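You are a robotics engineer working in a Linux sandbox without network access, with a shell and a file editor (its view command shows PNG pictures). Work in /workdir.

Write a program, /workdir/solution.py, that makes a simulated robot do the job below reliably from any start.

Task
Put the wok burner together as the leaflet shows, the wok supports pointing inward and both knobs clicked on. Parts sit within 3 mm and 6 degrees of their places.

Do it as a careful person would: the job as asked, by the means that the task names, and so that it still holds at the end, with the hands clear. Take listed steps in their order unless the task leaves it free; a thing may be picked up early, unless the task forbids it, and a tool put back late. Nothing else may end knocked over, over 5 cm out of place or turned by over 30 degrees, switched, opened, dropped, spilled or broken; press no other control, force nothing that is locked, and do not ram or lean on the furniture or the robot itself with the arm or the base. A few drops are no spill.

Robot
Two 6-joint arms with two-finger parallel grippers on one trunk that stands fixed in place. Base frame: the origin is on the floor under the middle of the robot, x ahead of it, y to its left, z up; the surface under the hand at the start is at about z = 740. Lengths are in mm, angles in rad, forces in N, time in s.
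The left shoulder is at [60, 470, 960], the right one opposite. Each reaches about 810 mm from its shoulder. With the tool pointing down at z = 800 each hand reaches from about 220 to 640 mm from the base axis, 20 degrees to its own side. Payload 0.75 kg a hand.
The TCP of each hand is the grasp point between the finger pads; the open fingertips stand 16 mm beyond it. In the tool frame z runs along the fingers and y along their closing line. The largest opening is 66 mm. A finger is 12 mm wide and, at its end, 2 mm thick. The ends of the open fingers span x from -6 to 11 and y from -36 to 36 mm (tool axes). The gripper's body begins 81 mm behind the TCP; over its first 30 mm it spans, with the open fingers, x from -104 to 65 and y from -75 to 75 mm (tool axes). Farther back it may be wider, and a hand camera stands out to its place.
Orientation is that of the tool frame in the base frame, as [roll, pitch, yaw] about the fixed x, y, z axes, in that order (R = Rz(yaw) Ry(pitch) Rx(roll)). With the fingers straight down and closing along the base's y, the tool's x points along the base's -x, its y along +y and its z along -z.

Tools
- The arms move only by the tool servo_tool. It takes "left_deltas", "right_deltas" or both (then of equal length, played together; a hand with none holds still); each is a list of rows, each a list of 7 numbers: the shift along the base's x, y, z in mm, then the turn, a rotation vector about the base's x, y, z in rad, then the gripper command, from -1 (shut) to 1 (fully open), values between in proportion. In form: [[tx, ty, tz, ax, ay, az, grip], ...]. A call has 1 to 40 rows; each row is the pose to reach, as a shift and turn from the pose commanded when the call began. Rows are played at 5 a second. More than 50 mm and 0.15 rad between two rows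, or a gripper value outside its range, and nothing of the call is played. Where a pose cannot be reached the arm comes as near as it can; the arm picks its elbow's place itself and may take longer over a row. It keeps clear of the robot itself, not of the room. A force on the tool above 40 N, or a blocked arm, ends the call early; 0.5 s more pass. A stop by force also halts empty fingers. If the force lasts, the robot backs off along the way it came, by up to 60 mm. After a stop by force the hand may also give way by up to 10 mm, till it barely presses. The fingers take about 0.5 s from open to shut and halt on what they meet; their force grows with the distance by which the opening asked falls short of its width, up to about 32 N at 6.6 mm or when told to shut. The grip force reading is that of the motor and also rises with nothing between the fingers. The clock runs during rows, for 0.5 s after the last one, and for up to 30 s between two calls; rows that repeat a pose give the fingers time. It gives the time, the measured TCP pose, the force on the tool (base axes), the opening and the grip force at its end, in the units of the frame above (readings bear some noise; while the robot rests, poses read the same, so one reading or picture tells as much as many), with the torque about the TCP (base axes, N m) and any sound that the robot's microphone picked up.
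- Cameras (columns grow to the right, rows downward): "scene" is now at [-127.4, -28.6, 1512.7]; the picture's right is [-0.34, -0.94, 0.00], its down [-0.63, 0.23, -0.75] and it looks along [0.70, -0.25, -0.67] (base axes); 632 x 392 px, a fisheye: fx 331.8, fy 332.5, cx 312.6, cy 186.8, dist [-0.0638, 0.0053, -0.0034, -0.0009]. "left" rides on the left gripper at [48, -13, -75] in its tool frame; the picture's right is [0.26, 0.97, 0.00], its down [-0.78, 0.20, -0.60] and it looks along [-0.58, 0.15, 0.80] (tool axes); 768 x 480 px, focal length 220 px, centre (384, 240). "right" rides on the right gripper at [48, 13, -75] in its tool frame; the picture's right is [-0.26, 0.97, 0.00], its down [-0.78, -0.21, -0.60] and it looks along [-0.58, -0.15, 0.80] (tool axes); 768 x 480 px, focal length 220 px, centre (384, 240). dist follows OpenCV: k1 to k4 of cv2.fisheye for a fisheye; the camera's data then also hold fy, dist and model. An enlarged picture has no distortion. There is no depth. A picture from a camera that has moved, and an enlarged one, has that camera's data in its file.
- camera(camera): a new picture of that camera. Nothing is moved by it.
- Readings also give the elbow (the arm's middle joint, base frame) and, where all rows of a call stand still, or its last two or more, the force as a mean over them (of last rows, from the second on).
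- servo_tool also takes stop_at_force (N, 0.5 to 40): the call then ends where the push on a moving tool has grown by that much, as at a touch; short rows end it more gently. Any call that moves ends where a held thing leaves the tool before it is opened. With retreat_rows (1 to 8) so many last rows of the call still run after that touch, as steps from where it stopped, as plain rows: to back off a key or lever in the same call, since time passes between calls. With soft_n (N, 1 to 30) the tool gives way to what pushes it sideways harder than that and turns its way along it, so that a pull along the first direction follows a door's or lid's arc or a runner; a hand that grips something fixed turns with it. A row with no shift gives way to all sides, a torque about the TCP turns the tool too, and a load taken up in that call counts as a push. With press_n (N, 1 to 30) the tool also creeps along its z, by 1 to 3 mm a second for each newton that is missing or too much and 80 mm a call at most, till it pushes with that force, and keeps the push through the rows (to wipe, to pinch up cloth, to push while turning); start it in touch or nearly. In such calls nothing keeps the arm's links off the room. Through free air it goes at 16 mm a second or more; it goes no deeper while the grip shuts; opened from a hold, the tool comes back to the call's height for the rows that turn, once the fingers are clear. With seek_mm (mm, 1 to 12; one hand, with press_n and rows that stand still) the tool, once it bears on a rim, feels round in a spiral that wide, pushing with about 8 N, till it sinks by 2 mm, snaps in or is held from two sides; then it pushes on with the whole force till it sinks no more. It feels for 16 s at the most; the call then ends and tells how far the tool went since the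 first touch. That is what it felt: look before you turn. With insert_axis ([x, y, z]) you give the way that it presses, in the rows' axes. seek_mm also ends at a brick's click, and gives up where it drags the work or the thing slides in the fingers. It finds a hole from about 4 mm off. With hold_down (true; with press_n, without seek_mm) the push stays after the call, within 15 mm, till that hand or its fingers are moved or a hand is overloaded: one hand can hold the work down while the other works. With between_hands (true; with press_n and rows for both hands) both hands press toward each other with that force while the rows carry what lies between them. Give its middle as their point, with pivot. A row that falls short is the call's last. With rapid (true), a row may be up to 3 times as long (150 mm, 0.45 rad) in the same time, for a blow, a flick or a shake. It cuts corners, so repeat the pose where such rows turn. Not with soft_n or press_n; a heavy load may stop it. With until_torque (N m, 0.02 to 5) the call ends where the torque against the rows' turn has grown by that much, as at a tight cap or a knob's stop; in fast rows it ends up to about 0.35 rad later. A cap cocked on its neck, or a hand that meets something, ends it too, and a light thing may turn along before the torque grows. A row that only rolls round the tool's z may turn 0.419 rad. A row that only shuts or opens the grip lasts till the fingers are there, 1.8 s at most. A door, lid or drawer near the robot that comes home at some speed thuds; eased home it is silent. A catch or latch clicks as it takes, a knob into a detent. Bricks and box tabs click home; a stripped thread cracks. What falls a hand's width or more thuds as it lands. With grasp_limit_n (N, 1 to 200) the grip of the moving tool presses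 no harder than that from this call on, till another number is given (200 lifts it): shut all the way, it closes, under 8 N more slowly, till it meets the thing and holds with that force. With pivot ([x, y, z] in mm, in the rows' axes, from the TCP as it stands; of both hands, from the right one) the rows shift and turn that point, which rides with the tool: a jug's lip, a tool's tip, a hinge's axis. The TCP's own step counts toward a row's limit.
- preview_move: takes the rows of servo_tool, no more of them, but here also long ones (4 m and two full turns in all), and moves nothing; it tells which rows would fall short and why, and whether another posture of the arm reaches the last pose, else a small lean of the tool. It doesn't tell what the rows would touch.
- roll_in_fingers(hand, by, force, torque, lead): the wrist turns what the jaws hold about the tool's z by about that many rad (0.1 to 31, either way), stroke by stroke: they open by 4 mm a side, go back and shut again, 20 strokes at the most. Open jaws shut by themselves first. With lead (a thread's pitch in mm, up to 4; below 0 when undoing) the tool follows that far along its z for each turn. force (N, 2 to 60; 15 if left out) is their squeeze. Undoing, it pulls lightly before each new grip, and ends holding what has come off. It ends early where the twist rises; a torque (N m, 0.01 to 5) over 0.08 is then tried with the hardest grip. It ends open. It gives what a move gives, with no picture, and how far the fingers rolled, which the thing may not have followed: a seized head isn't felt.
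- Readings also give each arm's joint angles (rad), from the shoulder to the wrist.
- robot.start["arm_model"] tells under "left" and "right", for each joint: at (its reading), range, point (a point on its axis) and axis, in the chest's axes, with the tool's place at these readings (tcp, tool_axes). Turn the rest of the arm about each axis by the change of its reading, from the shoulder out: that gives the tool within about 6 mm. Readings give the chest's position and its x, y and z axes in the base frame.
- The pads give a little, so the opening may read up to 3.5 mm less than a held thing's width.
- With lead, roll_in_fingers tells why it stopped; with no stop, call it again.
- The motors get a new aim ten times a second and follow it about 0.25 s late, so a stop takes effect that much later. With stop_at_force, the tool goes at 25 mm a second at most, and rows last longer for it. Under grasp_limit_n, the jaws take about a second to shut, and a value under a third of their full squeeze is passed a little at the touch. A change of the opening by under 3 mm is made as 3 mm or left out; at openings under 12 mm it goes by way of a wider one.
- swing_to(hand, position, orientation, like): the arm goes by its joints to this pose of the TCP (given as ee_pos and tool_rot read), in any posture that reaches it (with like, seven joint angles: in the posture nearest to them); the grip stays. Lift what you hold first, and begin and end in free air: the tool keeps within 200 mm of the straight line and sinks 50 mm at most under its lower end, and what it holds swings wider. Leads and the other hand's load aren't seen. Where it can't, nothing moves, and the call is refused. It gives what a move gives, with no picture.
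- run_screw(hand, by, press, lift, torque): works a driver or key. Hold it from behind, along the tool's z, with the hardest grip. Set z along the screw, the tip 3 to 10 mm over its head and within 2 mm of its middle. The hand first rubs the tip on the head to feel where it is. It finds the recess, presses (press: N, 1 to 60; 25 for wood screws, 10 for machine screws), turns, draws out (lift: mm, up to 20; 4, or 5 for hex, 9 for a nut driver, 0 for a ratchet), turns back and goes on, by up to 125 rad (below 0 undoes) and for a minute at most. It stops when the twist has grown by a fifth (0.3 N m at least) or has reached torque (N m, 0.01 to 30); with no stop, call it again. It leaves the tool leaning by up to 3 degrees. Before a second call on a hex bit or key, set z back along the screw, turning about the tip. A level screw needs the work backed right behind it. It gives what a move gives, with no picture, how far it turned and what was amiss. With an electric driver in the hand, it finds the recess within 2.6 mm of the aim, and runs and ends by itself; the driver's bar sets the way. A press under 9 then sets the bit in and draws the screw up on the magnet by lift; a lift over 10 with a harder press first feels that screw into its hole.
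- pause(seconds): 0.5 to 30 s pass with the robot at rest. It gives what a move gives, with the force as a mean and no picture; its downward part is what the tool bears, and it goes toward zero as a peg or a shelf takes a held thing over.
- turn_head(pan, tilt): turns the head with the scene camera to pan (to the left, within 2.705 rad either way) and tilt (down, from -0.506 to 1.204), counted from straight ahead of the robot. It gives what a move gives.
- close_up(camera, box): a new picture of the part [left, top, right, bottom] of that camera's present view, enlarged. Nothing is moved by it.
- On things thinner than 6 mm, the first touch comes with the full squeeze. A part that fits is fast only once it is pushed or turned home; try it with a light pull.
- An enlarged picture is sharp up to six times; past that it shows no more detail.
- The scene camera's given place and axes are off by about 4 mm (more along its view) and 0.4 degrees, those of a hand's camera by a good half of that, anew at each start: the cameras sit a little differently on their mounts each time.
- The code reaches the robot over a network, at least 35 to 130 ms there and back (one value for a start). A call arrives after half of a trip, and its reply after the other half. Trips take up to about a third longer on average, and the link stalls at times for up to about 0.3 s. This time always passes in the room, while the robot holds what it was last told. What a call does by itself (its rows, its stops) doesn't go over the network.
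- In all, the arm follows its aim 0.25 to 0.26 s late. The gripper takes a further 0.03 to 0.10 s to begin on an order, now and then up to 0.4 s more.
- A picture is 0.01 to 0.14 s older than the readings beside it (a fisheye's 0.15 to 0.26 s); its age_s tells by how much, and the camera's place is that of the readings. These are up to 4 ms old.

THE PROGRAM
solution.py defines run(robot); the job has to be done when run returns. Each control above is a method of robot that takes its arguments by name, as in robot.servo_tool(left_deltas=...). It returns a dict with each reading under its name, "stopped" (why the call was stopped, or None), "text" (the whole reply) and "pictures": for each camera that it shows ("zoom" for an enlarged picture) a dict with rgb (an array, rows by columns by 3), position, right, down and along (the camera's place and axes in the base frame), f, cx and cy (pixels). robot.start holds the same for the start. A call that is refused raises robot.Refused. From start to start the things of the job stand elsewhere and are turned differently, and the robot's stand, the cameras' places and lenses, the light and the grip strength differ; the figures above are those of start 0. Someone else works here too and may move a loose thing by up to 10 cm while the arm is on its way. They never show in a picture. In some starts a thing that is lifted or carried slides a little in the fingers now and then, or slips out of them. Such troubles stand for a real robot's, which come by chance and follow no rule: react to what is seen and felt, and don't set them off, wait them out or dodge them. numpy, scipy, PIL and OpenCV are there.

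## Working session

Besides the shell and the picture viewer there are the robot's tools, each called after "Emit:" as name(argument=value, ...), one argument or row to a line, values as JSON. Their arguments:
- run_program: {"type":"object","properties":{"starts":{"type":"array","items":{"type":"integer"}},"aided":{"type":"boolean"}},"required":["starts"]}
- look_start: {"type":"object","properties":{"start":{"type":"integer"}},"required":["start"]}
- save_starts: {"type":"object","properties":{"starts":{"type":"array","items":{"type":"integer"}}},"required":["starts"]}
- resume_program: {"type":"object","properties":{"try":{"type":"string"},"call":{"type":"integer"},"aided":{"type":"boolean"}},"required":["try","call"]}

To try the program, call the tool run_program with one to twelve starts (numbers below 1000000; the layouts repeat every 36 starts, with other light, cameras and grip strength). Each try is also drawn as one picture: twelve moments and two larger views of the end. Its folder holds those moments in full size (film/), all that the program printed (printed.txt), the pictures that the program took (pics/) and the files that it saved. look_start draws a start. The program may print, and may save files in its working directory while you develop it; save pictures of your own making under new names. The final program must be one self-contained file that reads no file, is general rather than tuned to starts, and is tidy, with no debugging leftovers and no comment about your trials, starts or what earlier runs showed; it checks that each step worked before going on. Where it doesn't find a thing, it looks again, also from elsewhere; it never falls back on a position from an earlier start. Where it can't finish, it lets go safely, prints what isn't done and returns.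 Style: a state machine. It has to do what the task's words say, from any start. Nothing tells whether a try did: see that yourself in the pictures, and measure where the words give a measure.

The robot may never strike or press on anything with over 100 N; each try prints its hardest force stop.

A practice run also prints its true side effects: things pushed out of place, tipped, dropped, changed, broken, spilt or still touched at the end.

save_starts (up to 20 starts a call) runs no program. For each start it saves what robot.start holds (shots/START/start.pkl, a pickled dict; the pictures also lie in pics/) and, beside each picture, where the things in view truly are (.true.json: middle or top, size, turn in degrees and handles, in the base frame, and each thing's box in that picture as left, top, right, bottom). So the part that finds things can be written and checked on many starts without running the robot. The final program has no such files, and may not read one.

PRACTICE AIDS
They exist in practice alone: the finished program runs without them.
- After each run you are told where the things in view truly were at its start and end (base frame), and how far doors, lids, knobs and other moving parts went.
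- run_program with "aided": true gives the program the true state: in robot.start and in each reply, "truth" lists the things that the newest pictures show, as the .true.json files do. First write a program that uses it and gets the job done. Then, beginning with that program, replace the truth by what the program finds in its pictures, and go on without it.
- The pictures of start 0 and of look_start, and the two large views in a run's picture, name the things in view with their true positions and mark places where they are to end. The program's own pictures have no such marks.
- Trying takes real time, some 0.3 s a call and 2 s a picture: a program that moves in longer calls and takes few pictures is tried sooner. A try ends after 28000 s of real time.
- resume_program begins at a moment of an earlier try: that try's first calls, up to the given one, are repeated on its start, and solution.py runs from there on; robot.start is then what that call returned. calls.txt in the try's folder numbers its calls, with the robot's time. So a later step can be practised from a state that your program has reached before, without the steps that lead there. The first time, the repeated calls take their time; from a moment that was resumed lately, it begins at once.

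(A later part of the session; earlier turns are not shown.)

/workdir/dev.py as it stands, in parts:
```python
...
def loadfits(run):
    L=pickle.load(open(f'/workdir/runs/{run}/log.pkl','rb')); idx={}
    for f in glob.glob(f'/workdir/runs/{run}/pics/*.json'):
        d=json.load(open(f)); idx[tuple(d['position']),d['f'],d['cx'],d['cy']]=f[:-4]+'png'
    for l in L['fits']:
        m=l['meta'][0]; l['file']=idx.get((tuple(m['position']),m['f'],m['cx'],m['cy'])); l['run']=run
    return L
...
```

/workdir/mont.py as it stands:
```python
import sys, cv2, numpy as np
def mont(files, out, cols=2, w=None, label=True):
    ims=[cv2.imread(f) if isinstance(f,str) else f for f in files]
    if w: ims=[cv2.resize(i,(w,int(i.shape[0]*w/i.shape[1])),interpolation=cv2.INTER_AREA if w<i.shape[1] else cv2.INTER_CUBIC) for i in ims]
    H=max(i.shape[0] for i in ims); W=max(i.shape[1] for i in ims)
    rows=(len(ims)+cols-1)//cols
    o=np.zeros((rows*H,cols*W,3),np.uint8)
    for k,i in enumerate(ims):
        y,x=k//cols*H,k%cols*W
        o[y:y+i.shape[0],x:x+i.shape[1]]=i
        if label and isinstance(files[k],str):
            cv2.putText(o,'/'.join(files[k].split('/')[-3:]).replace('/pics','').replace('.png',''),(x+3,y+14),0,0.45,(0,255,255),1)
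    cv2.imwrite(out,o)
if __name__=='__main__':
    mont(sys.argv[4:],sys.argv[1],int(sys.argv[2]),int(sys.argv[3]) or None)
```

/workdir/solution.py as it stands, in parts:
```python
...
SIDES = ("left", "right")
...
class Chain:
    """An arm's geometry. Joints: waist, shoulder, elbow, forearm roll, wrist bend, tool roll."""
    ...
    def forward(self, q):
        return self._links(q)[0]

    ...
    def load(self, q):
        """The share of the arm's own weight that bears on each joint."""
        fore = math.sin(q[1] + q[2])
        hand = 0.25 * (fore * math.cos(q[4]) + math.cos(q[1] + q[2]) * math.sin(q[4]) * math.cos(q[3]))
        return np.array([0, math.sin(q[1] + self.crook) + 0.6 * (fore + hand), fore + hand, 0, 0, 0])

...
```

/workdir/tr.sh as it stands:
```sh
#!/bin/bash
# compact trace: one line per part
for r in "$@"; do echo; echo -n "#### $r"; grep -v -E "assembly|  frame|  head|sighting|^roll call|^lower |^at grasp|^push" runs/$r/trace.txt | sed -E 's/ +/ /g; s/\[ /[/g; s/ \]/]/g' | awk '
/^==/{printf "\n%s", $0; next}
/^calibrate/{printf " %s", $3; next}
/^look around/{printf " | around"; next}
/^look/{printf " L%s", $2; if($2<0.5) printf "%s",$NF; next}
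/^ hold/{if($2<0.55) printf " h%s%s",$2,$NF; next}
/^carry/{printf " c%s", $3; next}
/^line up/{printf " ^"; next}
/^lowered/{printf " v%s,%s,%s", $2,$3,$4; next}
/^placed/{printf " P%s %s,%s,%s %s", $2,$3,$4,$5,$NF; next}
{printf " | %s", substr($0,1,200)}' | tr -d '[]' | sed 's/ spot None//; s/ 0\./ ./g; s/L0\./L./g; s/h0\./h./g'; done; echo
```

```bash
cd /workdir; cat > an11.py <<'EOF'
import pickle, numpy as np, glob, sys
exec(open('solution.py').read())
s=pickle.load(open('shots/10/start.pkl','rb'))
ch={k:Chain(s,k) for k in SIDES}
rows=[]
for f in sorted(glob.glob('runs/01[0-9]_*/log.pkl')):
    L=pickle.load(open(f,'rb'))
    for m in (L.get('moves',[]) if isinstance(L,dict) else []):
        c=ch[m['side']]; q=m['end']; T=c.forward(q); r=np.hypot(*(T[:2,3]-c.shoulder[:2]))
        if m['burden'][0]>1.2 and c.load(q)[1]>1.36:
            print('load %.2f r %.0f w %.1f dq %.3f lag %.3f short %.3f q %.2f %s %s'%(c.load(q)[1], r, m['burden'][0], m['aim'][1]-m['start'][1], q[1]-m['cmd'][1], q[1]-m['aim'][1], q[1], f.split('/')[1], m['by'][1:]), np.round(m['burden'][1]))
EOF
python3 an11.py; ./tr.sh 018_start4 018_start8 | cut -c1-700 | tail -32
```

```text
load 1.45 r 620 w 2.5 dq 0.435 lag 0.014 short -0.004 q 0.76 012_start4 ['travel', 'carry'] [13. -0. 29.]
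load 1.46 r 622 w 2.5 dq 0.030 lag 0.015 short -0.004 q 0.78 012_start4 ['line_up', 'run'] [13. -0. 29.]
load 1.47 r 622 w 2.5 dq 0.021 lag 0.012 short -0.005 q 0.80 012_start4 ['lower', 'run'] [13. -0. 29.]
load 1.47 r 621 w 2.5 dq 0.009 lag 0.014 short -0.004 q 0.80 012_start4 ['lower', 'run'] [13. -0. 29.]
load 1.47 r 621 w 2.5 dq 0.012 lag 0.017 short -0.000 q 0.81 012_start4 ['lower', 'run'] [13. -0. 29.]
load 1.47 r 621 w 2.5 dq 0.017 lag 0.020 short 0.002 q 0.83 012_start4 ['lower', 'run'] [13. -0. 29.]
load 1.47 r 621 w 2.5 dq 0.006 lag 0.015 short -0.003 q 0.84 012_start4 ['lower', 'run'] [13. -0. 29.]
load 1.45 r 605 w 2.5 dq 0.484 lag 0.016 short -0.003 q 0.77 012_start8 ['travel', 'carry'] [10. -0. 29.]
load 1.46 r 607 w 2.5 dq 0.026 lag 0.011 short -0.008 q 0.79 012_start8 ['line_up', 'run'] [10. -0. 29.]
load 1.46 r 607 w 2.5 dq 0.022 lag 0.011 short -0.006 q 0.81 012_start8 ['lower', 'run'] [10. -0. 29.]
load 1.47 r 608 w 2.5 dq 0.013 lag 0.016 short -0.000 q 0.82 012_start8 ['lower', 'run'] [10. -0. 29.]
load 1.47 r 607 w 2.5 dq 0.014 lag 0.015 short -0.002 q 0.83 012_start8 ['lower', 'run'] [10. -0. 29.]
load 1.47 r 608 w 2.5 dq 0.016 lag 0.009 short -0.007 q 0.84 012_start8 ['lower', 'run'] [10. -0. 29.]
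load 1.39 r 565 w 1.5 dq 0.097 lag 0.007 short -0.006 q 0.72 012_start8 ['travel', 'carry'] [ 9. 86. 22.]
load 1.38 r 562 w 1.5 dq 0.014 lag 0.014 short 0.001 q 0.73 012_start8 ['line_up', 'run'] [ 9. 86. 22.]
load 1.38 r 562 w 1.5 dq 0.017 lag 0.012 short -0.001 q 0.74 012_start8 ['lower', 'run'] [ 9. 86. 22.]
load 1.38 r 561 w 1.5 dq 0.010 lag 0.006 short -0.007 q 0.75 012_start8 ['lower', 'run'] [ 9. 86. 22.]
load 1.37 r 580 w 1.5 dq -0.053 lag 0.008 short -0.005 q 0.68 012_start9 ['travel', 'carry'] [ 6. 68. 40.]
load 1.37 r 581 w 1.5 dq 0.028 lag 0.008 short -0.005 q 0.71 012_start9 ['line_up', 'run'] [ 6. 68. 40.]
load 1.37 r 580 w 1.5 dq 0.005 lag 0.011 short -0.001 q 0.71 012_start9 ['line_up', 'run'] [ 6. 68. 40.]
load 1.38 r 580 w 1.5 dq 0.021 lag 0.008 short -0.004 q 0.72 012_start9 ['lower', 'run'] [ 6. 68. 40.]
load 1.38 r 580 w 1.5 dq 0.012 lag 0.008 short -0.004 q 0.73 012_start9 ['lower', 'run'] [ 6. 68. 40.]
load 1.38 r 580 w 1.5 dq 0.012 lag 0.009 short -0.003 q 0.74 012_start9 ['lower', 'run'] [ 6. 68. 40.]
load 1.38 r 580 w 1.5 dq 0.022 lag 0.008 short -0.004 q 0.76 012_start9 ['lower', 'run'] [ 6. 68. 40.]
load 1.39 r 581 w 1.5 dq 0.020 lag 0.005 short -0.006 q 0.77 012_start9 ['lower', 'run'] [ 6. 68. 40.]
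load 1.48 r 642 w 2.5 dq 0.398 lag 0.010 short -0.009 q 0.79 012_start9 ['travel', 'carry'] [14.  0. 29.]
load 1.49 r 642 w 2.5 dq 0.028 lag 0.016 short -0.004 q 0.81 012_start9 ['line_up', 'run'] [14.  0. 29.]
load 1.49 r 642 w 2.5 dq 0.003 lag 0.019 short 0.000 q 0.82 012_start9 ['line_up', 'run'] [14.  0. 29.]
load 1.49 r 641 w 2.5 dq 0.001 lag 0.019 short 0.001 q 0.82 012_start9 ['line_up', 'run'] [14.  0. 29.]
load 1.49 r 641 w 2.5 dq 0.014 lag 0.017 short -0.002 q 0.83 012_start9 ['lower', 'run'] [14.  0. 29.]
load 1.50 r 640 w 2.5 dq 0.011 lag 0.019 short 0.000 q 0.84 012_start9 ['lower', 'run'] [14.  0. 29.]
load 1.50 r 641 w 2.5 dq 0.017 lag 0.019 short -0.000 q 0.86 012_start9 ['lower', 'run'] [14.  0. 29.]
load 1.50 r 641 w 2.5 dq 0.011 lag 0.014 short -0.004 q 0.86 012_start9 ['lower', 'run'] [14.  0. 29.]
load 1.43 r 590 w 1.5 dq 0.069 lag 0.016 short 0.003 q 0.77 012_start9 ['travel', 'carry'] [10. 86. 22.]
load 1.43 r 588 w 1.5 dq 0.010 lag 0.012 short -0.001 q 0.78 012_start9 ['line_up', 'run'] [10. 86. 22.]
load 1.42 r 587 w 1.5 dq -0.010 lag 0.063 short 0.006 q 0.78 012_start9 ['line_up', 'run'] [10. 86. 22.]
load 1.42 r 587 w 1.5 dq 0.009 lag 0.014 short -0.001 q 0.79 012_start9 ['lower', 'run'] [10. 86. 22.]
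load 1.42 r 587 w 1.5 dq 0.011 lag 0.008 short -0.007 q 0.79 012_start9 ['lower', 'run'] [10. 86. 22.]
load 1.40 r 563 w 1.8 dq -0.047 lag 0.064 short 0.006 q 0.77 018_start1 ['glide', 'grip'] [ 5. -0. 28.]
load 1.54 r 639 w 1.8 dq -0.045 lag 0.106 short 0.043 q 0.96 018_start10 ['glide', 'grip'] [10.  0. 29.]
load 1.56 r 681 w 1.8 dq 0.329 lag 0.026 short 0.009 q 0.90 018_start3 ['travel', 'carry'] [14. -0. 27.]
load 1.56 r 679 w 1.8 dq 0.008 lag 0.019 short 0.002 q 0.91 018_start3 ['line_up', 'run'] [14. -0. 27.]
load 1.56 r 680 w 1.8 dq 0.011 lag 0.022 short 0.004 q 0.93 018_start3 ['lower', 'run'] [14. -0. 27.]
load 1.56 r 678 w 1.8 dq 0.007 lag 0.017 short -0.000 q 0.93 018_start3 ['lower', 'run'] [14. -0. 27.]
load 1.57 r 680 w 1.8 dq 0.022 lag 0.016 short -0.002 q 0.95 018_start3 ['lower', 'run'] [14. -0. 27.]
load 1.57 r 680 w 1.8 dq 0.006 lag 0.012 short -0.005 q 0.95 018_start3 ['lower', 'run'] [14. -0. 27.]
load 1.57 r 680 w 1.8 dq 0.005 lag 0.012 short -0.005 q 0.95 018_start3 ['lower', 'run'] [14. -0. 27.]
load 1.43 r 608 w 1.5 dq -0.052 lag 0.060 short 0.003 q 0.77 018_start3 ['glide', 'grip'] [10. 86. 22.]
load 1.51 r 629 w 1.5 dq 0.102 lag 0.017 short 0.002 q 0.88 018_start3 ['travel', 'carry'] [10. 86. 22.]
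load 1.51 r 629 w 1.5 dq 0.014 lag 0.014 short -0.001 q 0.89 018_start3 ['line_up', 'run'] [10. 86. 22.]
load 1.52 r 629 w 1.5 dq 0.009 lag 0.019 short 0.004 q 0.92 018_start3 ['lower', 'run'] [10. 86. 22.]
load 1.52 r 630 w 1.5 dq 0.005 lag 0.009 short -0.005 q 0.91 018_start3 ['lower', 'run'] [10. 86. 22.]
load 1.52 r 630 w 1.5 dq 0.005 lag 0.009 short -0.005 q 0.91 018_start3 ['lower', 'run'] [10. 86. 22.]
load 1.49 r 617 w 1.8 dq 0.569 lag 0.017 short 0.002 q 0.84 018_start4 ['travel', 'carry'] [10. -0. 29.]
load 1.50 r 621 w 1.8 dq 0.032 lag 0.016 short 0.001 q 0.87 018_start4 ['line_up', 'run'] [10. -0. 29.]
load 1.51 r 621 w 1.8 dq 0.016 lag 0.017 short 0.001 q 0.88 018_start4 ['lower', 'run'] [10. -0. 29.]
load 1.51 r 621 w 1.8 dq 0.009 lag 0.015 short -0.001 q 0.89 018_start4 ['lower', 'run'] [10. -0. 29.]
load 1.51 r 621 w 1.8 dq 0.017 lag 0.014 short -0.002 q 0.91 018_start4 ['lower', 'run'] [10. -0. 29.]
load 1.51 r 622 w 1.8 dq 0.009 lag 0.008 short -0.008 q 0.91 018_start4 ['lower', 'run'] [10. -0. 29.]
load 1.49 r 593 w 1.5 dq 0.403 lag 0.010 short -0.004 q 0.88 018_start4 ['travel', 'carry'] [ 6. 86. 23.]
load 1.49 r 595 w 1.5 dq 0.028 lag 0.012 short -0.002 q 0.90 018_start4 ['line_up', 'run'] [ 6. 86. 23.]
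load 1.49 r 592 w 1.5 dq 0.002 lag 0.014 short 0.000 q 0.90 018_start4 ['line_up', 'run'] [ 6. 86. 23.]
load 1.49 r 593 w 1.5 dq 0.001 lag 0.016 short 0.002 q 0.90 018_start4 ['line_up', 'run'] [ 6. 86. 23.]
load 1.49 r 593 w 1.5 dq 0.014 lag 0.010 short -0.004 q 0.91 018_start4 ['lower', 'run'] [ 6. 86. 23.]
load 1.50 r 594 w 1.5 dq 0.012 lag 0.009 short -0.005 q 0.92 018_start4 ['lower', 'run'] [ 6. 86. 23.]
load 1.58 r 649 w 1.8 dq -0.043 lag 0.107 short 0.042 q 1.03 018_start5 ['glide', 'grip'] [11.  0. 28.]
load 1.48 r 600 w 1.8 dq 0.550 lag 0.009 short -0.006 q 0.83 018_start8 ['travel', 'carry'] [ 7. -0. 29.]
load 1.50 r 607 w 1.8 dq 0.038 lag 0.018 short 0.002 q 0.87 018_start8 ['line_up', 'run'] [ 7. -0. 29.]
load 1.50 r 607 w 1.8 dq 0.013 lag 0.011 short -0.005 q 0.87 018_start8 ['lower', 'run'] [ 7. -0. 29.]
load 1.50 r 608 w 1.8 dq 0.012 lag 0.014 short -0.002 q 0.88 018_start8 ['lower', 'run'] [ 7. -0. 29.]
load 1.50 r 607 w 1.8 dq 0.015 lag 0.012 short -0.004 q 0.89 018_start8 ['lower', 'run'] [ 7. -0. 29.]
load 1.50 r 608 w 1.8 dq 0.016 lag 0.008 short -0.008 q 0.90 018_start8 ['lower', 'run'] [ 7. -0. 29.]
load 1.47 r 587 w 1.5 dq 0.195 lag 0.017 short 0.003 q 0.85 018_start8 ['travel', 'carry'] [  6. -86.  24.]
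load 1.48 r 587 w 1.5 dq 0.020 lag 0.013 short -0.000 q 0.87 018_start8 ['line_up', 'run'] [  6. -86.  24.]
load 1.48 r 586 w 1.5 dq 0.014 lag 0.016 short 0.002 q 0.89 018_start8 ['lower', 'run'] [  6. -86.  24.]
load 1.48 r 587 w 1.5 dq 0.006 lag 0.008 short -0.006 q 0.89 018_start8 ['lower', 'run'] [  6. -86.  24.]
== burner head left 257.9 172.6 seat 0 lean 20.00 cost 1.51 L.91 L.91 c0.05 ^ ^ v-0.,-0.7,0.5 P0.91 -0.,-0.8,0.4 #28
== large cap right 259.6 -359.9 seat 0 lean 10.00 cost .83 L.78 L.76 c0.23 ^ ^ v-0.5,-0.1,0.1 |  searched .00 .00 P0.80 -0.4,-0.1,0.1 #36
== small cap right 484.7 -254.3 seat 5 lean 10.00 cost .17 L.88 L.81 c0.12 ^ ^ ^ ^ v-0.4,0.4,0.1 P0.75 -0.2,0.2,0.2 #46
== small cap left 222.7 31.8 seat 0 lean 10.00 cost .50 L.87 L.79 c0.01 ^ ^ v-0.2,-0.4,0.2 P0.74 -0.3,-0.3,0.2 #54
== small cap right 382.8 -213.6 seat 1 lean .00 cost .34 L.83 L.80 c0.52 h.52#59 ^ h.48#60 ^ h.47#61 ^ h.47#62 ^ h.46#63 ^ h.46#64 v-0.4,0.2,-0.1 P0.74 .,0.2,0. #65
== small cap right 375.3 -294. seat 4 lean .00 cost .47 L.81 L.79 c0.69 ^ ^ v-0.1,0.4,-0.4 | true up -1.86 -0.54 P0.78 -0.2,-0.4,-0.2 #74
== small cap right 296.4 -212. seat 3 lean .00 cost .17 L.82 L.82 c0.00 ^ ^ v-0.5,-0.4,0.2 P0.73 -0.5,-0.3,0.3 #82
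== small cap right 285.2 -442.6 seat 2 lean 10.00 cost 1.07 L.75 L.74 c0.50 |  searched .40 .49 h.42#87 ^ |  searched .48 .47 h.44#88 ^ |  searched .46 .52 v-0.3,0.2,0. |  searched .46 .44 P0.71 .2,0.1,0.2 #90
== wind ring left 441.7 198.6 seat 0 lean 10.00 cost .02 L.81 L.80 c0.01 ^ ^ ^ ^ v0.9,-0.6,0.4 P0.91 .9,-0.6,-0.1 #100
== wok support left 587.1 329.7 seat 0 lean 25.00 cost 2.52 L.92 L.94 c0.92 ^ ^ v1.,-0.6,-0.4 P0.87 1.3,-0.8,-1.6 #108
== wok support right 391.8 -435.3 seat 3 lean 5.00 cost 1.62 L.57 L.51 h.49#111 c0.68 h.44#113 ^ h.39#114 ^ h.39#115 v-0.4,0.5,17.2 h.44#116 ^ h.42#117 ^ h.40#118 v-0.4,0.5,17.2 h.40#119 ^ h.40#120 ^ h.39#121 ^ h.39#122 v-0.5,0.5,17.3 h.42#123 ^ h.40#124 v2.,2.4,19.8 h.40#125 ^ h.42#126 ^ h.39#127 v-0.5,0.4,17.5 h.40#128 ^ h.40#129 ^ h.40#130 ^ h.41#131 ^ h.37#132 v-0.3,0.4,17.4 h.41#133 ^ h.39#134 ^ h.40#135 v-1.2,1.3,17.1 h.41#136 ^ h.37#137 v-0.5,0.5,17.8 | PUT ASIDE 468.5 -251.7 h.49#138 | set down -0.4 .5 1.
== wok support left 400.4 394. seat 1 lean 5.00 cost 1.37 L1.00 L.99 c0.56 ^ ^ ^ v-0.,0.2,-0.6 P0.83 -0.1,0.2,-0.8 #147 | NOT SEATED L.85 L.88 c0.55 ^ ^ v-0.4,-0.2,-0.3 P0.79 -0.5,-0.2,-0.3 #155
== wok support right 468.5 -251.7 seat 3 lean 5.00 cost 1.03 L.62 L.63 c0.59 h.49#160 ^ h.50#161 ^ h.54#162 v-0.1,0.9,3.8 P0.56 -0.4,0.9,-0.8 #163
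== wok support right 426.2 -504.9 seat 2 lean 10.00 cost 1.77 L.97 L.96 c0.03 ^ ^ v0.4,0.3,-0.1 P0.78 .3,0.3,-0.2 #171
== red knob left 253.9 318.4 seat 0 lean 10.00 cost .72 L.73 L.72 c0.23 ^ ^ v-0.6,-0.1,1.8 P0.78 .2,0.1,0.7 #179 | !! heard: snap
== black knob left 614. 216.6 seat 0 lean 10.00 cost .74 L.74 L.71 c0.04 ^ ^ ^ v0.4,-1.5,13.6 ^ ^ v-0.2,-0.,2.3 P0.56 -0.1,-0.2,0.6 #191 | !! heard: snap
#### 018_start8 | frame .72 447.5 4.6 -0.07 | leaflet .58 237.3 -65.2 9.40 #1 .85 .87 .82 .82
== drip pan right 520.8 -207.7 seat 0 lean 23.16 cost .13 L.88 L.93 c0.05 ^ ^ v-0.3,1.3,1.6 P0.91 .3,1.,0.1 #16
== burner head left 371.2 254.4 seat 0 lean 15.00 cost 1.24 L.89 L.83 c0.03 ^ ^ v0.,-0.8,0.5 P0.92 -0.1,0.2,0.4 #24
== large cap right 473.9 -386. seat 0 lean 20.00 cost .55 |  searched .00 .00 L.00#25 | LOST
== large cap right 426.9 -361. seat 0 lean 20.00 cost .64 L.86 L.82 c0.00 ^ ^ v0.,-0.6,0.1 P0.78 .,-0.5,0. #36
== small cap right 649. -467.6 seat 0 lean 30.00 cost 1.29 L.90 L.89 c0.53 ^ ^ v0.7,-0.6,-0.1 P0.76 .5,-0.2,-0.1 #44
== small cap right 331.9 -145.2 seat 5 lean 20.00 cost 1.17 L.89 L.83 c1.61 ^ ^ ^ ^ v-0.2,-0.5,0.2 P0.75 -0.2,-0.4,0.2 #54
== small cap right 273.7 -2.2 seat 3 lean 10.00 cost .04 L.81 L.78 c0.03 ^ |  searched .47 .47 ^ |  searched .42 .42 v0.2,-0.2,0.4 P0.70 .2,-0.2,0.5 #62
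== small cap right 393.2 -243.2 seat 1 lean 30.00 cost 1.72 L.93 L.86 c0.51 ^ ^ v0.5,-0.6,0.1 P0.75 .3,-0.5,-0.1 #70
== small cap right 344.5 -215.4 seat 2 lean 20.00 cost 1.33 L.86 L.85 c0.50 ^ ^ ^ ^ v0.2,-0.5,-0. P0.76 -0.,-0.4,0.2 #80
== small cap right 370.6 -443.6 seat 4 lean 20.00 cost .85 L.88 L.83 c0.12 ^ ^ v-0.5,-0.1,0.3 P0.66 -0.4,-0.2,0.4 #88
== wind ring left 562.1 331.5 seat 0 lean 10.00 cost .01 L.79 L.82 c0.01 ^ ^ v-1.2,-1.3,0.5 P0.93 -0.6,-1.2,-0. #96
== wok support right 615. -347.1 seat 3 lean 20.00 cost 2.46 L.97 L.97 c0.85 ^ ^ v-0.,0.4,-0.6 P0.83 -0.2,0.3,-0.9 #104
== wok support left 661.3 472.3 seat 0 lean 25.00 cost 2.29 L.87 L.88 c0.91 ^ ^ v0.7,-0.8,17.2 ^ v-0.4,0.1,1. |  searched .49 .49 |  searched .44 .44 P0.85 .,0.1,-1.3 #114
== wok support right 333.8 -319.8 seat 2 lean 5.00 cost 1.19 L.99 L.99 c0.00 ^ ^ v0.2,0.5,-0. P0.85 .2,0.7,-0. #122
== wok support left 370.2 431.3 seat 1 lean .00 cost 1.09 L.96 L.93 c0.01 ^ ^ v0.9,-0.6,-2.3 P0.76 .7,-0.6,-3.4 #130 | NOT SEATED L.75 L.76 c0.01 ^ ^ v0.9,-0.4,-2.5 P0.76 .9,-0.3,-3.8 #138 | NOT SEATED L.79 L.73 c0.01 ^ ^ v0.6,-0.,-3.1 P0.77 .4,-0.1,-3.7 #146 | NOT SEATED L.75 L.75 c0.01 ^ ^ v0.5,-0.1,-2.8 P0.76 .2,0.2,-4.2 #154 | NOT SEATED
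```

```bash
cd /workdir; grep -n "support" runs/018_start4/trace.txt | head -20 | cut -c1-150; ls runs/018_start4/v | head -20 | tr '\n' ' '; python3 mont.py v/m.png 2 700 runs/018_start4/v/002*.jpg runs/018_start4/v/109*.jpg runs/018_start8/v/129*.jpg runs/018_start8/v/130*.jpg; grep -B12 "#130" runs/018_start8/trace.txt | cut -c1-160
```

```text
5:  sighting wok support 0.87 [ 426.2 -504.9] True
6:  sighting wok support 0.51 [ 391.8 -435.3] True
9:  sighting wok support 0.24 [ 841.8 -591.1] True
11:  sighting wok support 0.36 [ 791.3 -590.6] True
12:  sighting wok support 0.35 [ 763.6 -572.3] True
22:  sighting wok support 0.89 [587.1 329.7] True
23:  sighting wok support 0.89 [400.4 394. ] True
396:== wok support left [587.1 329.7] seat 0 spot None lean 25.00 cost 2.52
419:== wok support right [ 391.8 -435.3] seat 3 spot None lean 5.00 cost 1.62
521:== wok support left [400.4 394. ] seat 1 spot None lean 5.00 cost 1.37
569:== wok support right [ 468.5 -251.7] seat 3 spot None lean 5.00 cost 1.03
596:== wok support right [ 426.2 -504.9] seat 2 spot None lean 10.00 cost 1.77
001_leaflet.jpg 002_survey.jpg 003_survey.jpg 004_survey.jpg 005_calibrate.jpg 006_calibrate.jpg 007_calibrate.jpg 008_calibrate.jpg 009_around.jpg 010_around.jpg 011_around.jpg 012_around.jpg 013_look.jpg 014_look.jpg 015_hold.jpg 016_wide.jpg 017_hold.jpg 018_hold.jpg 019_hold.jpg 020_placed.jpg line up [-3.4  4.9 35.7] tilt 0.34 turn 0.72
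  assembly 0.69 [-22.7 -30.5  61.3  -6.9 -66.6 -23.3]
  hold 0.67 gap 29.20 [-0. -0. -0.] [-0.   0.1 -0.1] #128
line up [ 1.2  0.1 19.5] tilt 0.14 turn 0.01
lower 11 [ 0.4 -0.9 10.6]
lower 3.57 [ 0.6 -0.9  3.3]
lower -3.00 [ 0.6 -1.  -2.5]
  assembly 0.69 [-22.3 -30.4  60.8  -8.5 -67.1 -24.3]
  hold 0.62 gap 29.20 [ 0.  -0.1  0. ] [-0.  -0.  -0.2] #129
lowered [ 0.9 -0.6 -2.3] tilt 0.07
  assembly 0.70 [-23.8 -30.7  60.2  -6.5 -66.3 -22.1]
  assembly 0.58 [-23.1 -30.2  60.6  -6.7 -65.7 -22.5]
placed 0.76 [ 0.7 -0.6 -3.4] [-0.3  0.5 -0.1] #130
```

View /workdir/v/m.png

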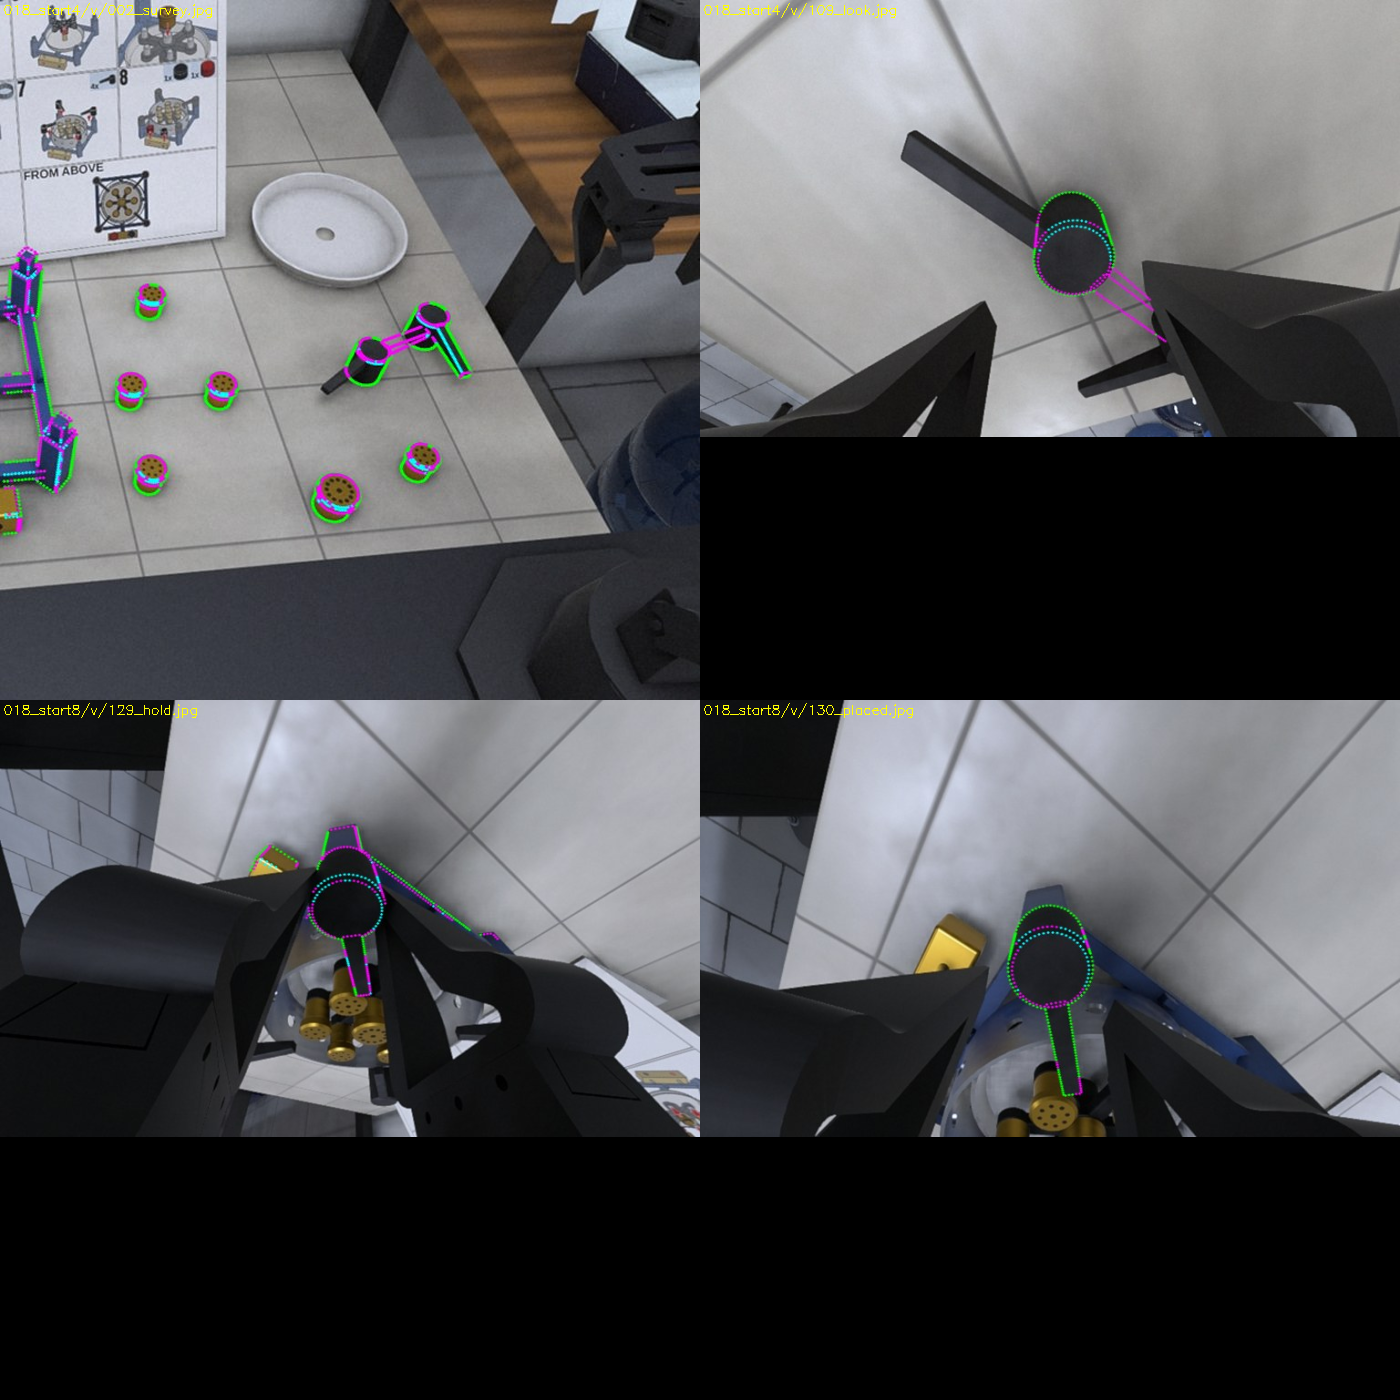

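```bash
cd /workdir; grep "#147" runs/018_start4/trace.txt; head -40 runs/018_start4/trace.txt | cut -c1-120; cat t11.py; cat dev.py; grep -h "roll call" runs/018_*/trace.txt | sed 's/  */ /g' | cut -c1-150 | awk 'NR%6==1'
```

```text
placed 0.83 [-0.1  0.2 -0.8] [-0.   0.1 -4.3] #147
frame 0.74 [398.1 -41.8] 0.10
leaflet 0.62 [170.4 -66.6] 4.29 #1
  sighting wind ring 0.28 [ 532.1 -418.4] True
  sighting drip pan 0.49 [ 562.7 -457.3] True
  sighting wok support 0.87 [ 426.2 -504.9] True
  sighting wok support 0.51 [ 391.8 -435.3] True
  sighting black knob 0.32 [ 448.8 -596.3] True
  sighting black knob 0.33 [ 420.4 -596.1] True
  sighting wok support 0.24 [ 841.8 -591.1] True
  sighting black knob 0.32 [ 801.4 -596.4] True
  sighting wok support 0.36 [ 791.3 -590.6] True
  sighting wok support 0.35 [ 763.6 -572.3] True
  sighting large cap 0.83 [ 259.6 -359.9] True
  sighting small cap 0.83 [ 285.2 -442.6] True
  sighting small cap 0.86 [ 296.4 -212. ] True
  sighting small cap 0.85 [ 382.8 -213.6] True
  sighting small cap 0.88 [ 375.3 -294. ] True
  sighting small cap 0.89 [ 484.7 -254.3] True
  sighting red knob 0.34 [ 833.  -392.6] True #2
  sighting wind ring 0.50 [441.7 198.6] True
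  sighting drip pan 0.28 [427.  176.3] True
  sighting wok support 0.89 [587.1 329.7] True
  sighting wok support 0.89 [400.4 394. ] True
  sighting burner head 0.79 [257.9 172.6] True
  sighting black knob 0.83 [614.  216.6] True
  sighting red knob 0.85 [253.9 318.4] True #3
  sighting drip pan 0.59 [ 564.8 -454. ] False
  sighting small cap 0.82 [222.7  31.8] True #4
calibrate left 0.88 [ 10.6 -45.2  57.3 -79.4 -33.5   6.4] [ 0.7  1.1 -0.5] #5
calibrate left 0.92 [ 10.2 -45.8  58.6 -76.3 -34.2  -1.2] [ 0.7  1.1 -0.5] #6
calibrate right 0.89 [ 13.1  -3.6   0.8   1.   19.3 -15. ] [ 0.8 -0.3  1. ] #7
calibrate right 0.83 [ 11.5  -6.    2.8   1.9  16.9 -16.1] [ 0.8 -0.3  1. ] #8
  sighting drip pan 0.29 [812.5  37.9] True
look around left [300. 300. 970.] ['drip pan'] #9
  sighting drip pan 0.28 [ 812.1 -441.4] True
look around right [ 300. -300.  970.] ['drip pan'] #10
  sighting drip pan 0.24 [457.6  69.9] True
look around left [540. 380. 970.] ['drip pan'] #11
  sighting drip pan 0.74 [ 568.6 -461.4] True
look around right [ 540. -380.  970.] [] #12
from dev import *
import dev
verbose=len(sys.argv)>2
def trace(*a):
    if verbose or not a[0].startswith(' '): print(*[('%.2f' % x if isinstance(x, float) else x) for x in a])
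IMS=[]
def show(tag,view,bodies,screens=()): IMS.append(draw(view,bodies,screens,reach=4))
dev.trace=trace; dev.show=show
class Fake:
    def __init__(s,run):
        fs=sorted(glob.glob(f'runs/{run}/pics/00[1-9]_*.png')); s.raw=loadpic([f for f in fs if 'scene' in f][0]); s.z=[loadpic(f) for f in fs if 'zoom' in f][:4]
    def camera(s,camera): return {'pictures':{'scene':s.raw}}
    def close_up(s,camera,box):
        lens=View(s.raw,(1,1,1)); c=np.array([box[0]+box[2],box[1]+box[3]])/2
        def mid(p): v=View(p,(1,1,1)); return lens.project(v.on_plane(v.size/2,740))
        return {'pictures':{'zoom':min(s.z,key=lambda p:norm(mid(p)-c))}}
for run in sys.argv[1].split(','):
    t0=time.time(); sc=Scene(Fake(run)); sc.find_frame(); sc.survey(); sc.unchanged()
    tr=[truething(t) for t in truths(int(run.split('start')[1])) if t['name'] in NAMES]
    for p in sc.parts:
        t=min(tr,key=lambda t:norm(t.pose[:2,3]-p.pose[:2,3])); d=(p.pose-t.pose)[:2,3]; dy=wrap(yaw_of(p.pose)-yaw_of(t.pose),2*math.pi/p.kind.turns)/DEG if p.kind.turns else 0
        print('' if t.kind is p.kind else 'WRONG '+p.kind.name, d.round().astype(int),'%.0f'%dy if p.kind.turns else '',end='')
    print('\nmissing',[(k.name,sc.missing(k)) for k in STEPS if sc.missing(k)],'%.0fs'%(time.time()-t0))
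cv2.imwrite('v/a.png',np.hstack([cv2.resize(i,(480,480),interpolation=cv2.INTER_AREA) for i in IMS[-4:]]))
import glob, pickle, json, time, sys
for f in sorted(glob.glob('/workdir/src/[a-y]_*.py')): exec(compile(open(f).read(),f,'exec'))
from mont import mont
np.set_printoptions(precision=2,suppress=True,linewidth=200)
def loadpic(f):
    d=json.load(open(f.replace('.png','.json'))); d['rgb']=cv2.imread(f)[:,:,::-1].copy(); return d
def guess_white(rgb):
    a=rgb[::4,::4].reshape(-1,3).astype(float)+1
    m=(a[:,2]/a[:,0]>0.6)&(a[:,2]/a[:,0]<1.15)&(a.sum(1)>180)
    return np.median(a[m],0)
def mkview(p): 
    v=View(p,guess_white(p['rgb'][:p['rgb'].shape[0]//2])); v.rgb=p['rgb']; return v
def draw(view,bodies,screens=(),k=1,creases=True,crop=None,reach=None):
    im=np.clip(view.image*170,0,255).astype(np.uint8)[:,:,::-1].copy()
    o=np.zeros(2)
    if crop is not None: im=im[crop[1]:crop[3],crop[0]:crop[2]]; o=np.array(crop[:2])
    im=cv2.resize(im,None,fx=k,fy=k,interpolation=cv2.INTER_CUBIC)
    c=Contour(view,bodies,screens,creases)
    ok=np.ones(len(c.points))
    if reach: c.search(reach); ok=agreement(c.offsets,c.merits,np.zeros(len(ok)),1.5)[1]
    for p,r,w in zip(c.pixels,c.rims,ok):
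        q=((p-o+0.5)*k-0.5)*16
        cv2.circle(im,(int(q[0]),int(q[1])),12,((0,255,0) if r else (255,255,0)) if w>0.3 else (255,0,255),-1,cv2.LINE_AA,4)
    return im
def loadlog(run):
    L=pickle.load(open(f'/workdir/runs/{run}/log.pkl','rb'))
    for l in L:
        if 'pic' in l: l['pic']['rgb']=cv2.imdecode(l['pic']['rgb'],1)
    return L
NAMES={'enamel drip pan':PAN,'burner head':HEAD,'small flame cap':SMALL_CAP,'large flame cap':LARGE_CAP,'wind ring':RING,'wok support':SUPPORT,'red valve knob':RED_KNOB,'black valve knob':BLACK_KNOB}
def truething(t):
    T=upright(t['centre'][0],t['centre'][1],740,math.radians(t['yaw'])); k=NAMES[t['name']]
    return Thing(k,T@pose((24.5,0,0)) if k is SUPPORT else T)
def truths(st):
    out={}
    for c in ('scene','left','right'):
        d=json.load(open(f'/workdir/shots/{st}/pics/000_{c}.true.json'))
        for t in (d if isinstance(d,list) else d['things']): out[t['name'],tuple(t['centre'])]=t
    return list(out.values())
KINDS={k.name:k for k in (FRAME,LEAFLET,*STEPS)}
def shp(n): return KINDS[n].shape if isinstance(n,str) else finger_shape(n,1.0)
def loadfits(run):
    L=pickle.load(open(f'/workdir/runs/{run}/log.pkl','rb')); idx={}
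    for f in glob.glob(f'/workdir/runs/{run}/pics/*.json'):
        d=json.load(open(f)); idx[tuple(d['position']),d['f'],d['cx'],d['cy']]=f[:-4]+'png'
    for l in L['fits']:
        m=l['meta'][0]; l['file']=idx.get((tuple(m['position']),m['f'],m['cx'],m['cy'])); l['run']=run
    return L
def fitview(l):
    v=View(loadpic(l['file']),l['meta'][1]); v.image/=np.clip(np.percentile(v.image[::6,::6].mean(2),85),0.45,1.1); v.pose=l['pose']
    return v,[(shp(n),T) for n,T in l['bodies']],[(shp(n),T) for n,T in l['screens']]
roll call [51.9 83.5 69.6 84.7 87.1 86.2 90.1 83.3 86.5 82.2 66.3 54.9 42.6 48.1 93.6 33.5]
roll call [50.2 62.3 53.6 83. 80.3 85. 79.9 80.5 81.4 50.5 37.7 58.9 93.5 88.2]
roll call [49.8 60.6 54.1 80.2 49.9 40. 57.9 93.5]
roll call [25.3 56.1]
roll call [50.8 59.3 43.1 83.7 86.9 83.4 80.3 45.8 49. 51.2 95.9]
roll call [33. 59.3 30.2 49.3 47.1 95.8]
roll call [49.3 58.4 44. 79.9 82.9 82.7 85.4 86.1 75.3 77.5 64.8 53.4 47.5 73.4 96.4 89.9]
roll call [49.1 43. 56.7 82.1 84.6 77.2 64.7 52.6 70. 95.6]
roll call [26.1 52.7 69.6 95.7]
```

```bash
cd /workdir; grep -A2 -E "== (red|black) knob" runs/018_start3/trace.txt runs/018_start4/trace.txt | grep -o -E "start[0-9]+|#[0-9]+" | tr '\n' ' '; python3 - <<'EOF'
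from dev import *
ims=[]
for run in ('018_start3','018_start4'):
    L=loadfits(run)
    for name in ('red knob','black knob'):
        ls=[l for l in L['fits'] if l['tag']=='locate' and l['bodies'][0][0]==name]
        l=ls[1]; im=cv2.imread(l['file']); ims.append(im[40:440,150:620])
cv2.imwrite('v/m.png',np.vstack([np.hstack(ims[:2]),np.hstack(ims[2:])]))
EOF
```

```text
start3 start3 #128 start3 #129 start3 start3 #136 start3 #137 start4 start4 #172 start4 #173 start4 start4 #180 start4 #181 
```

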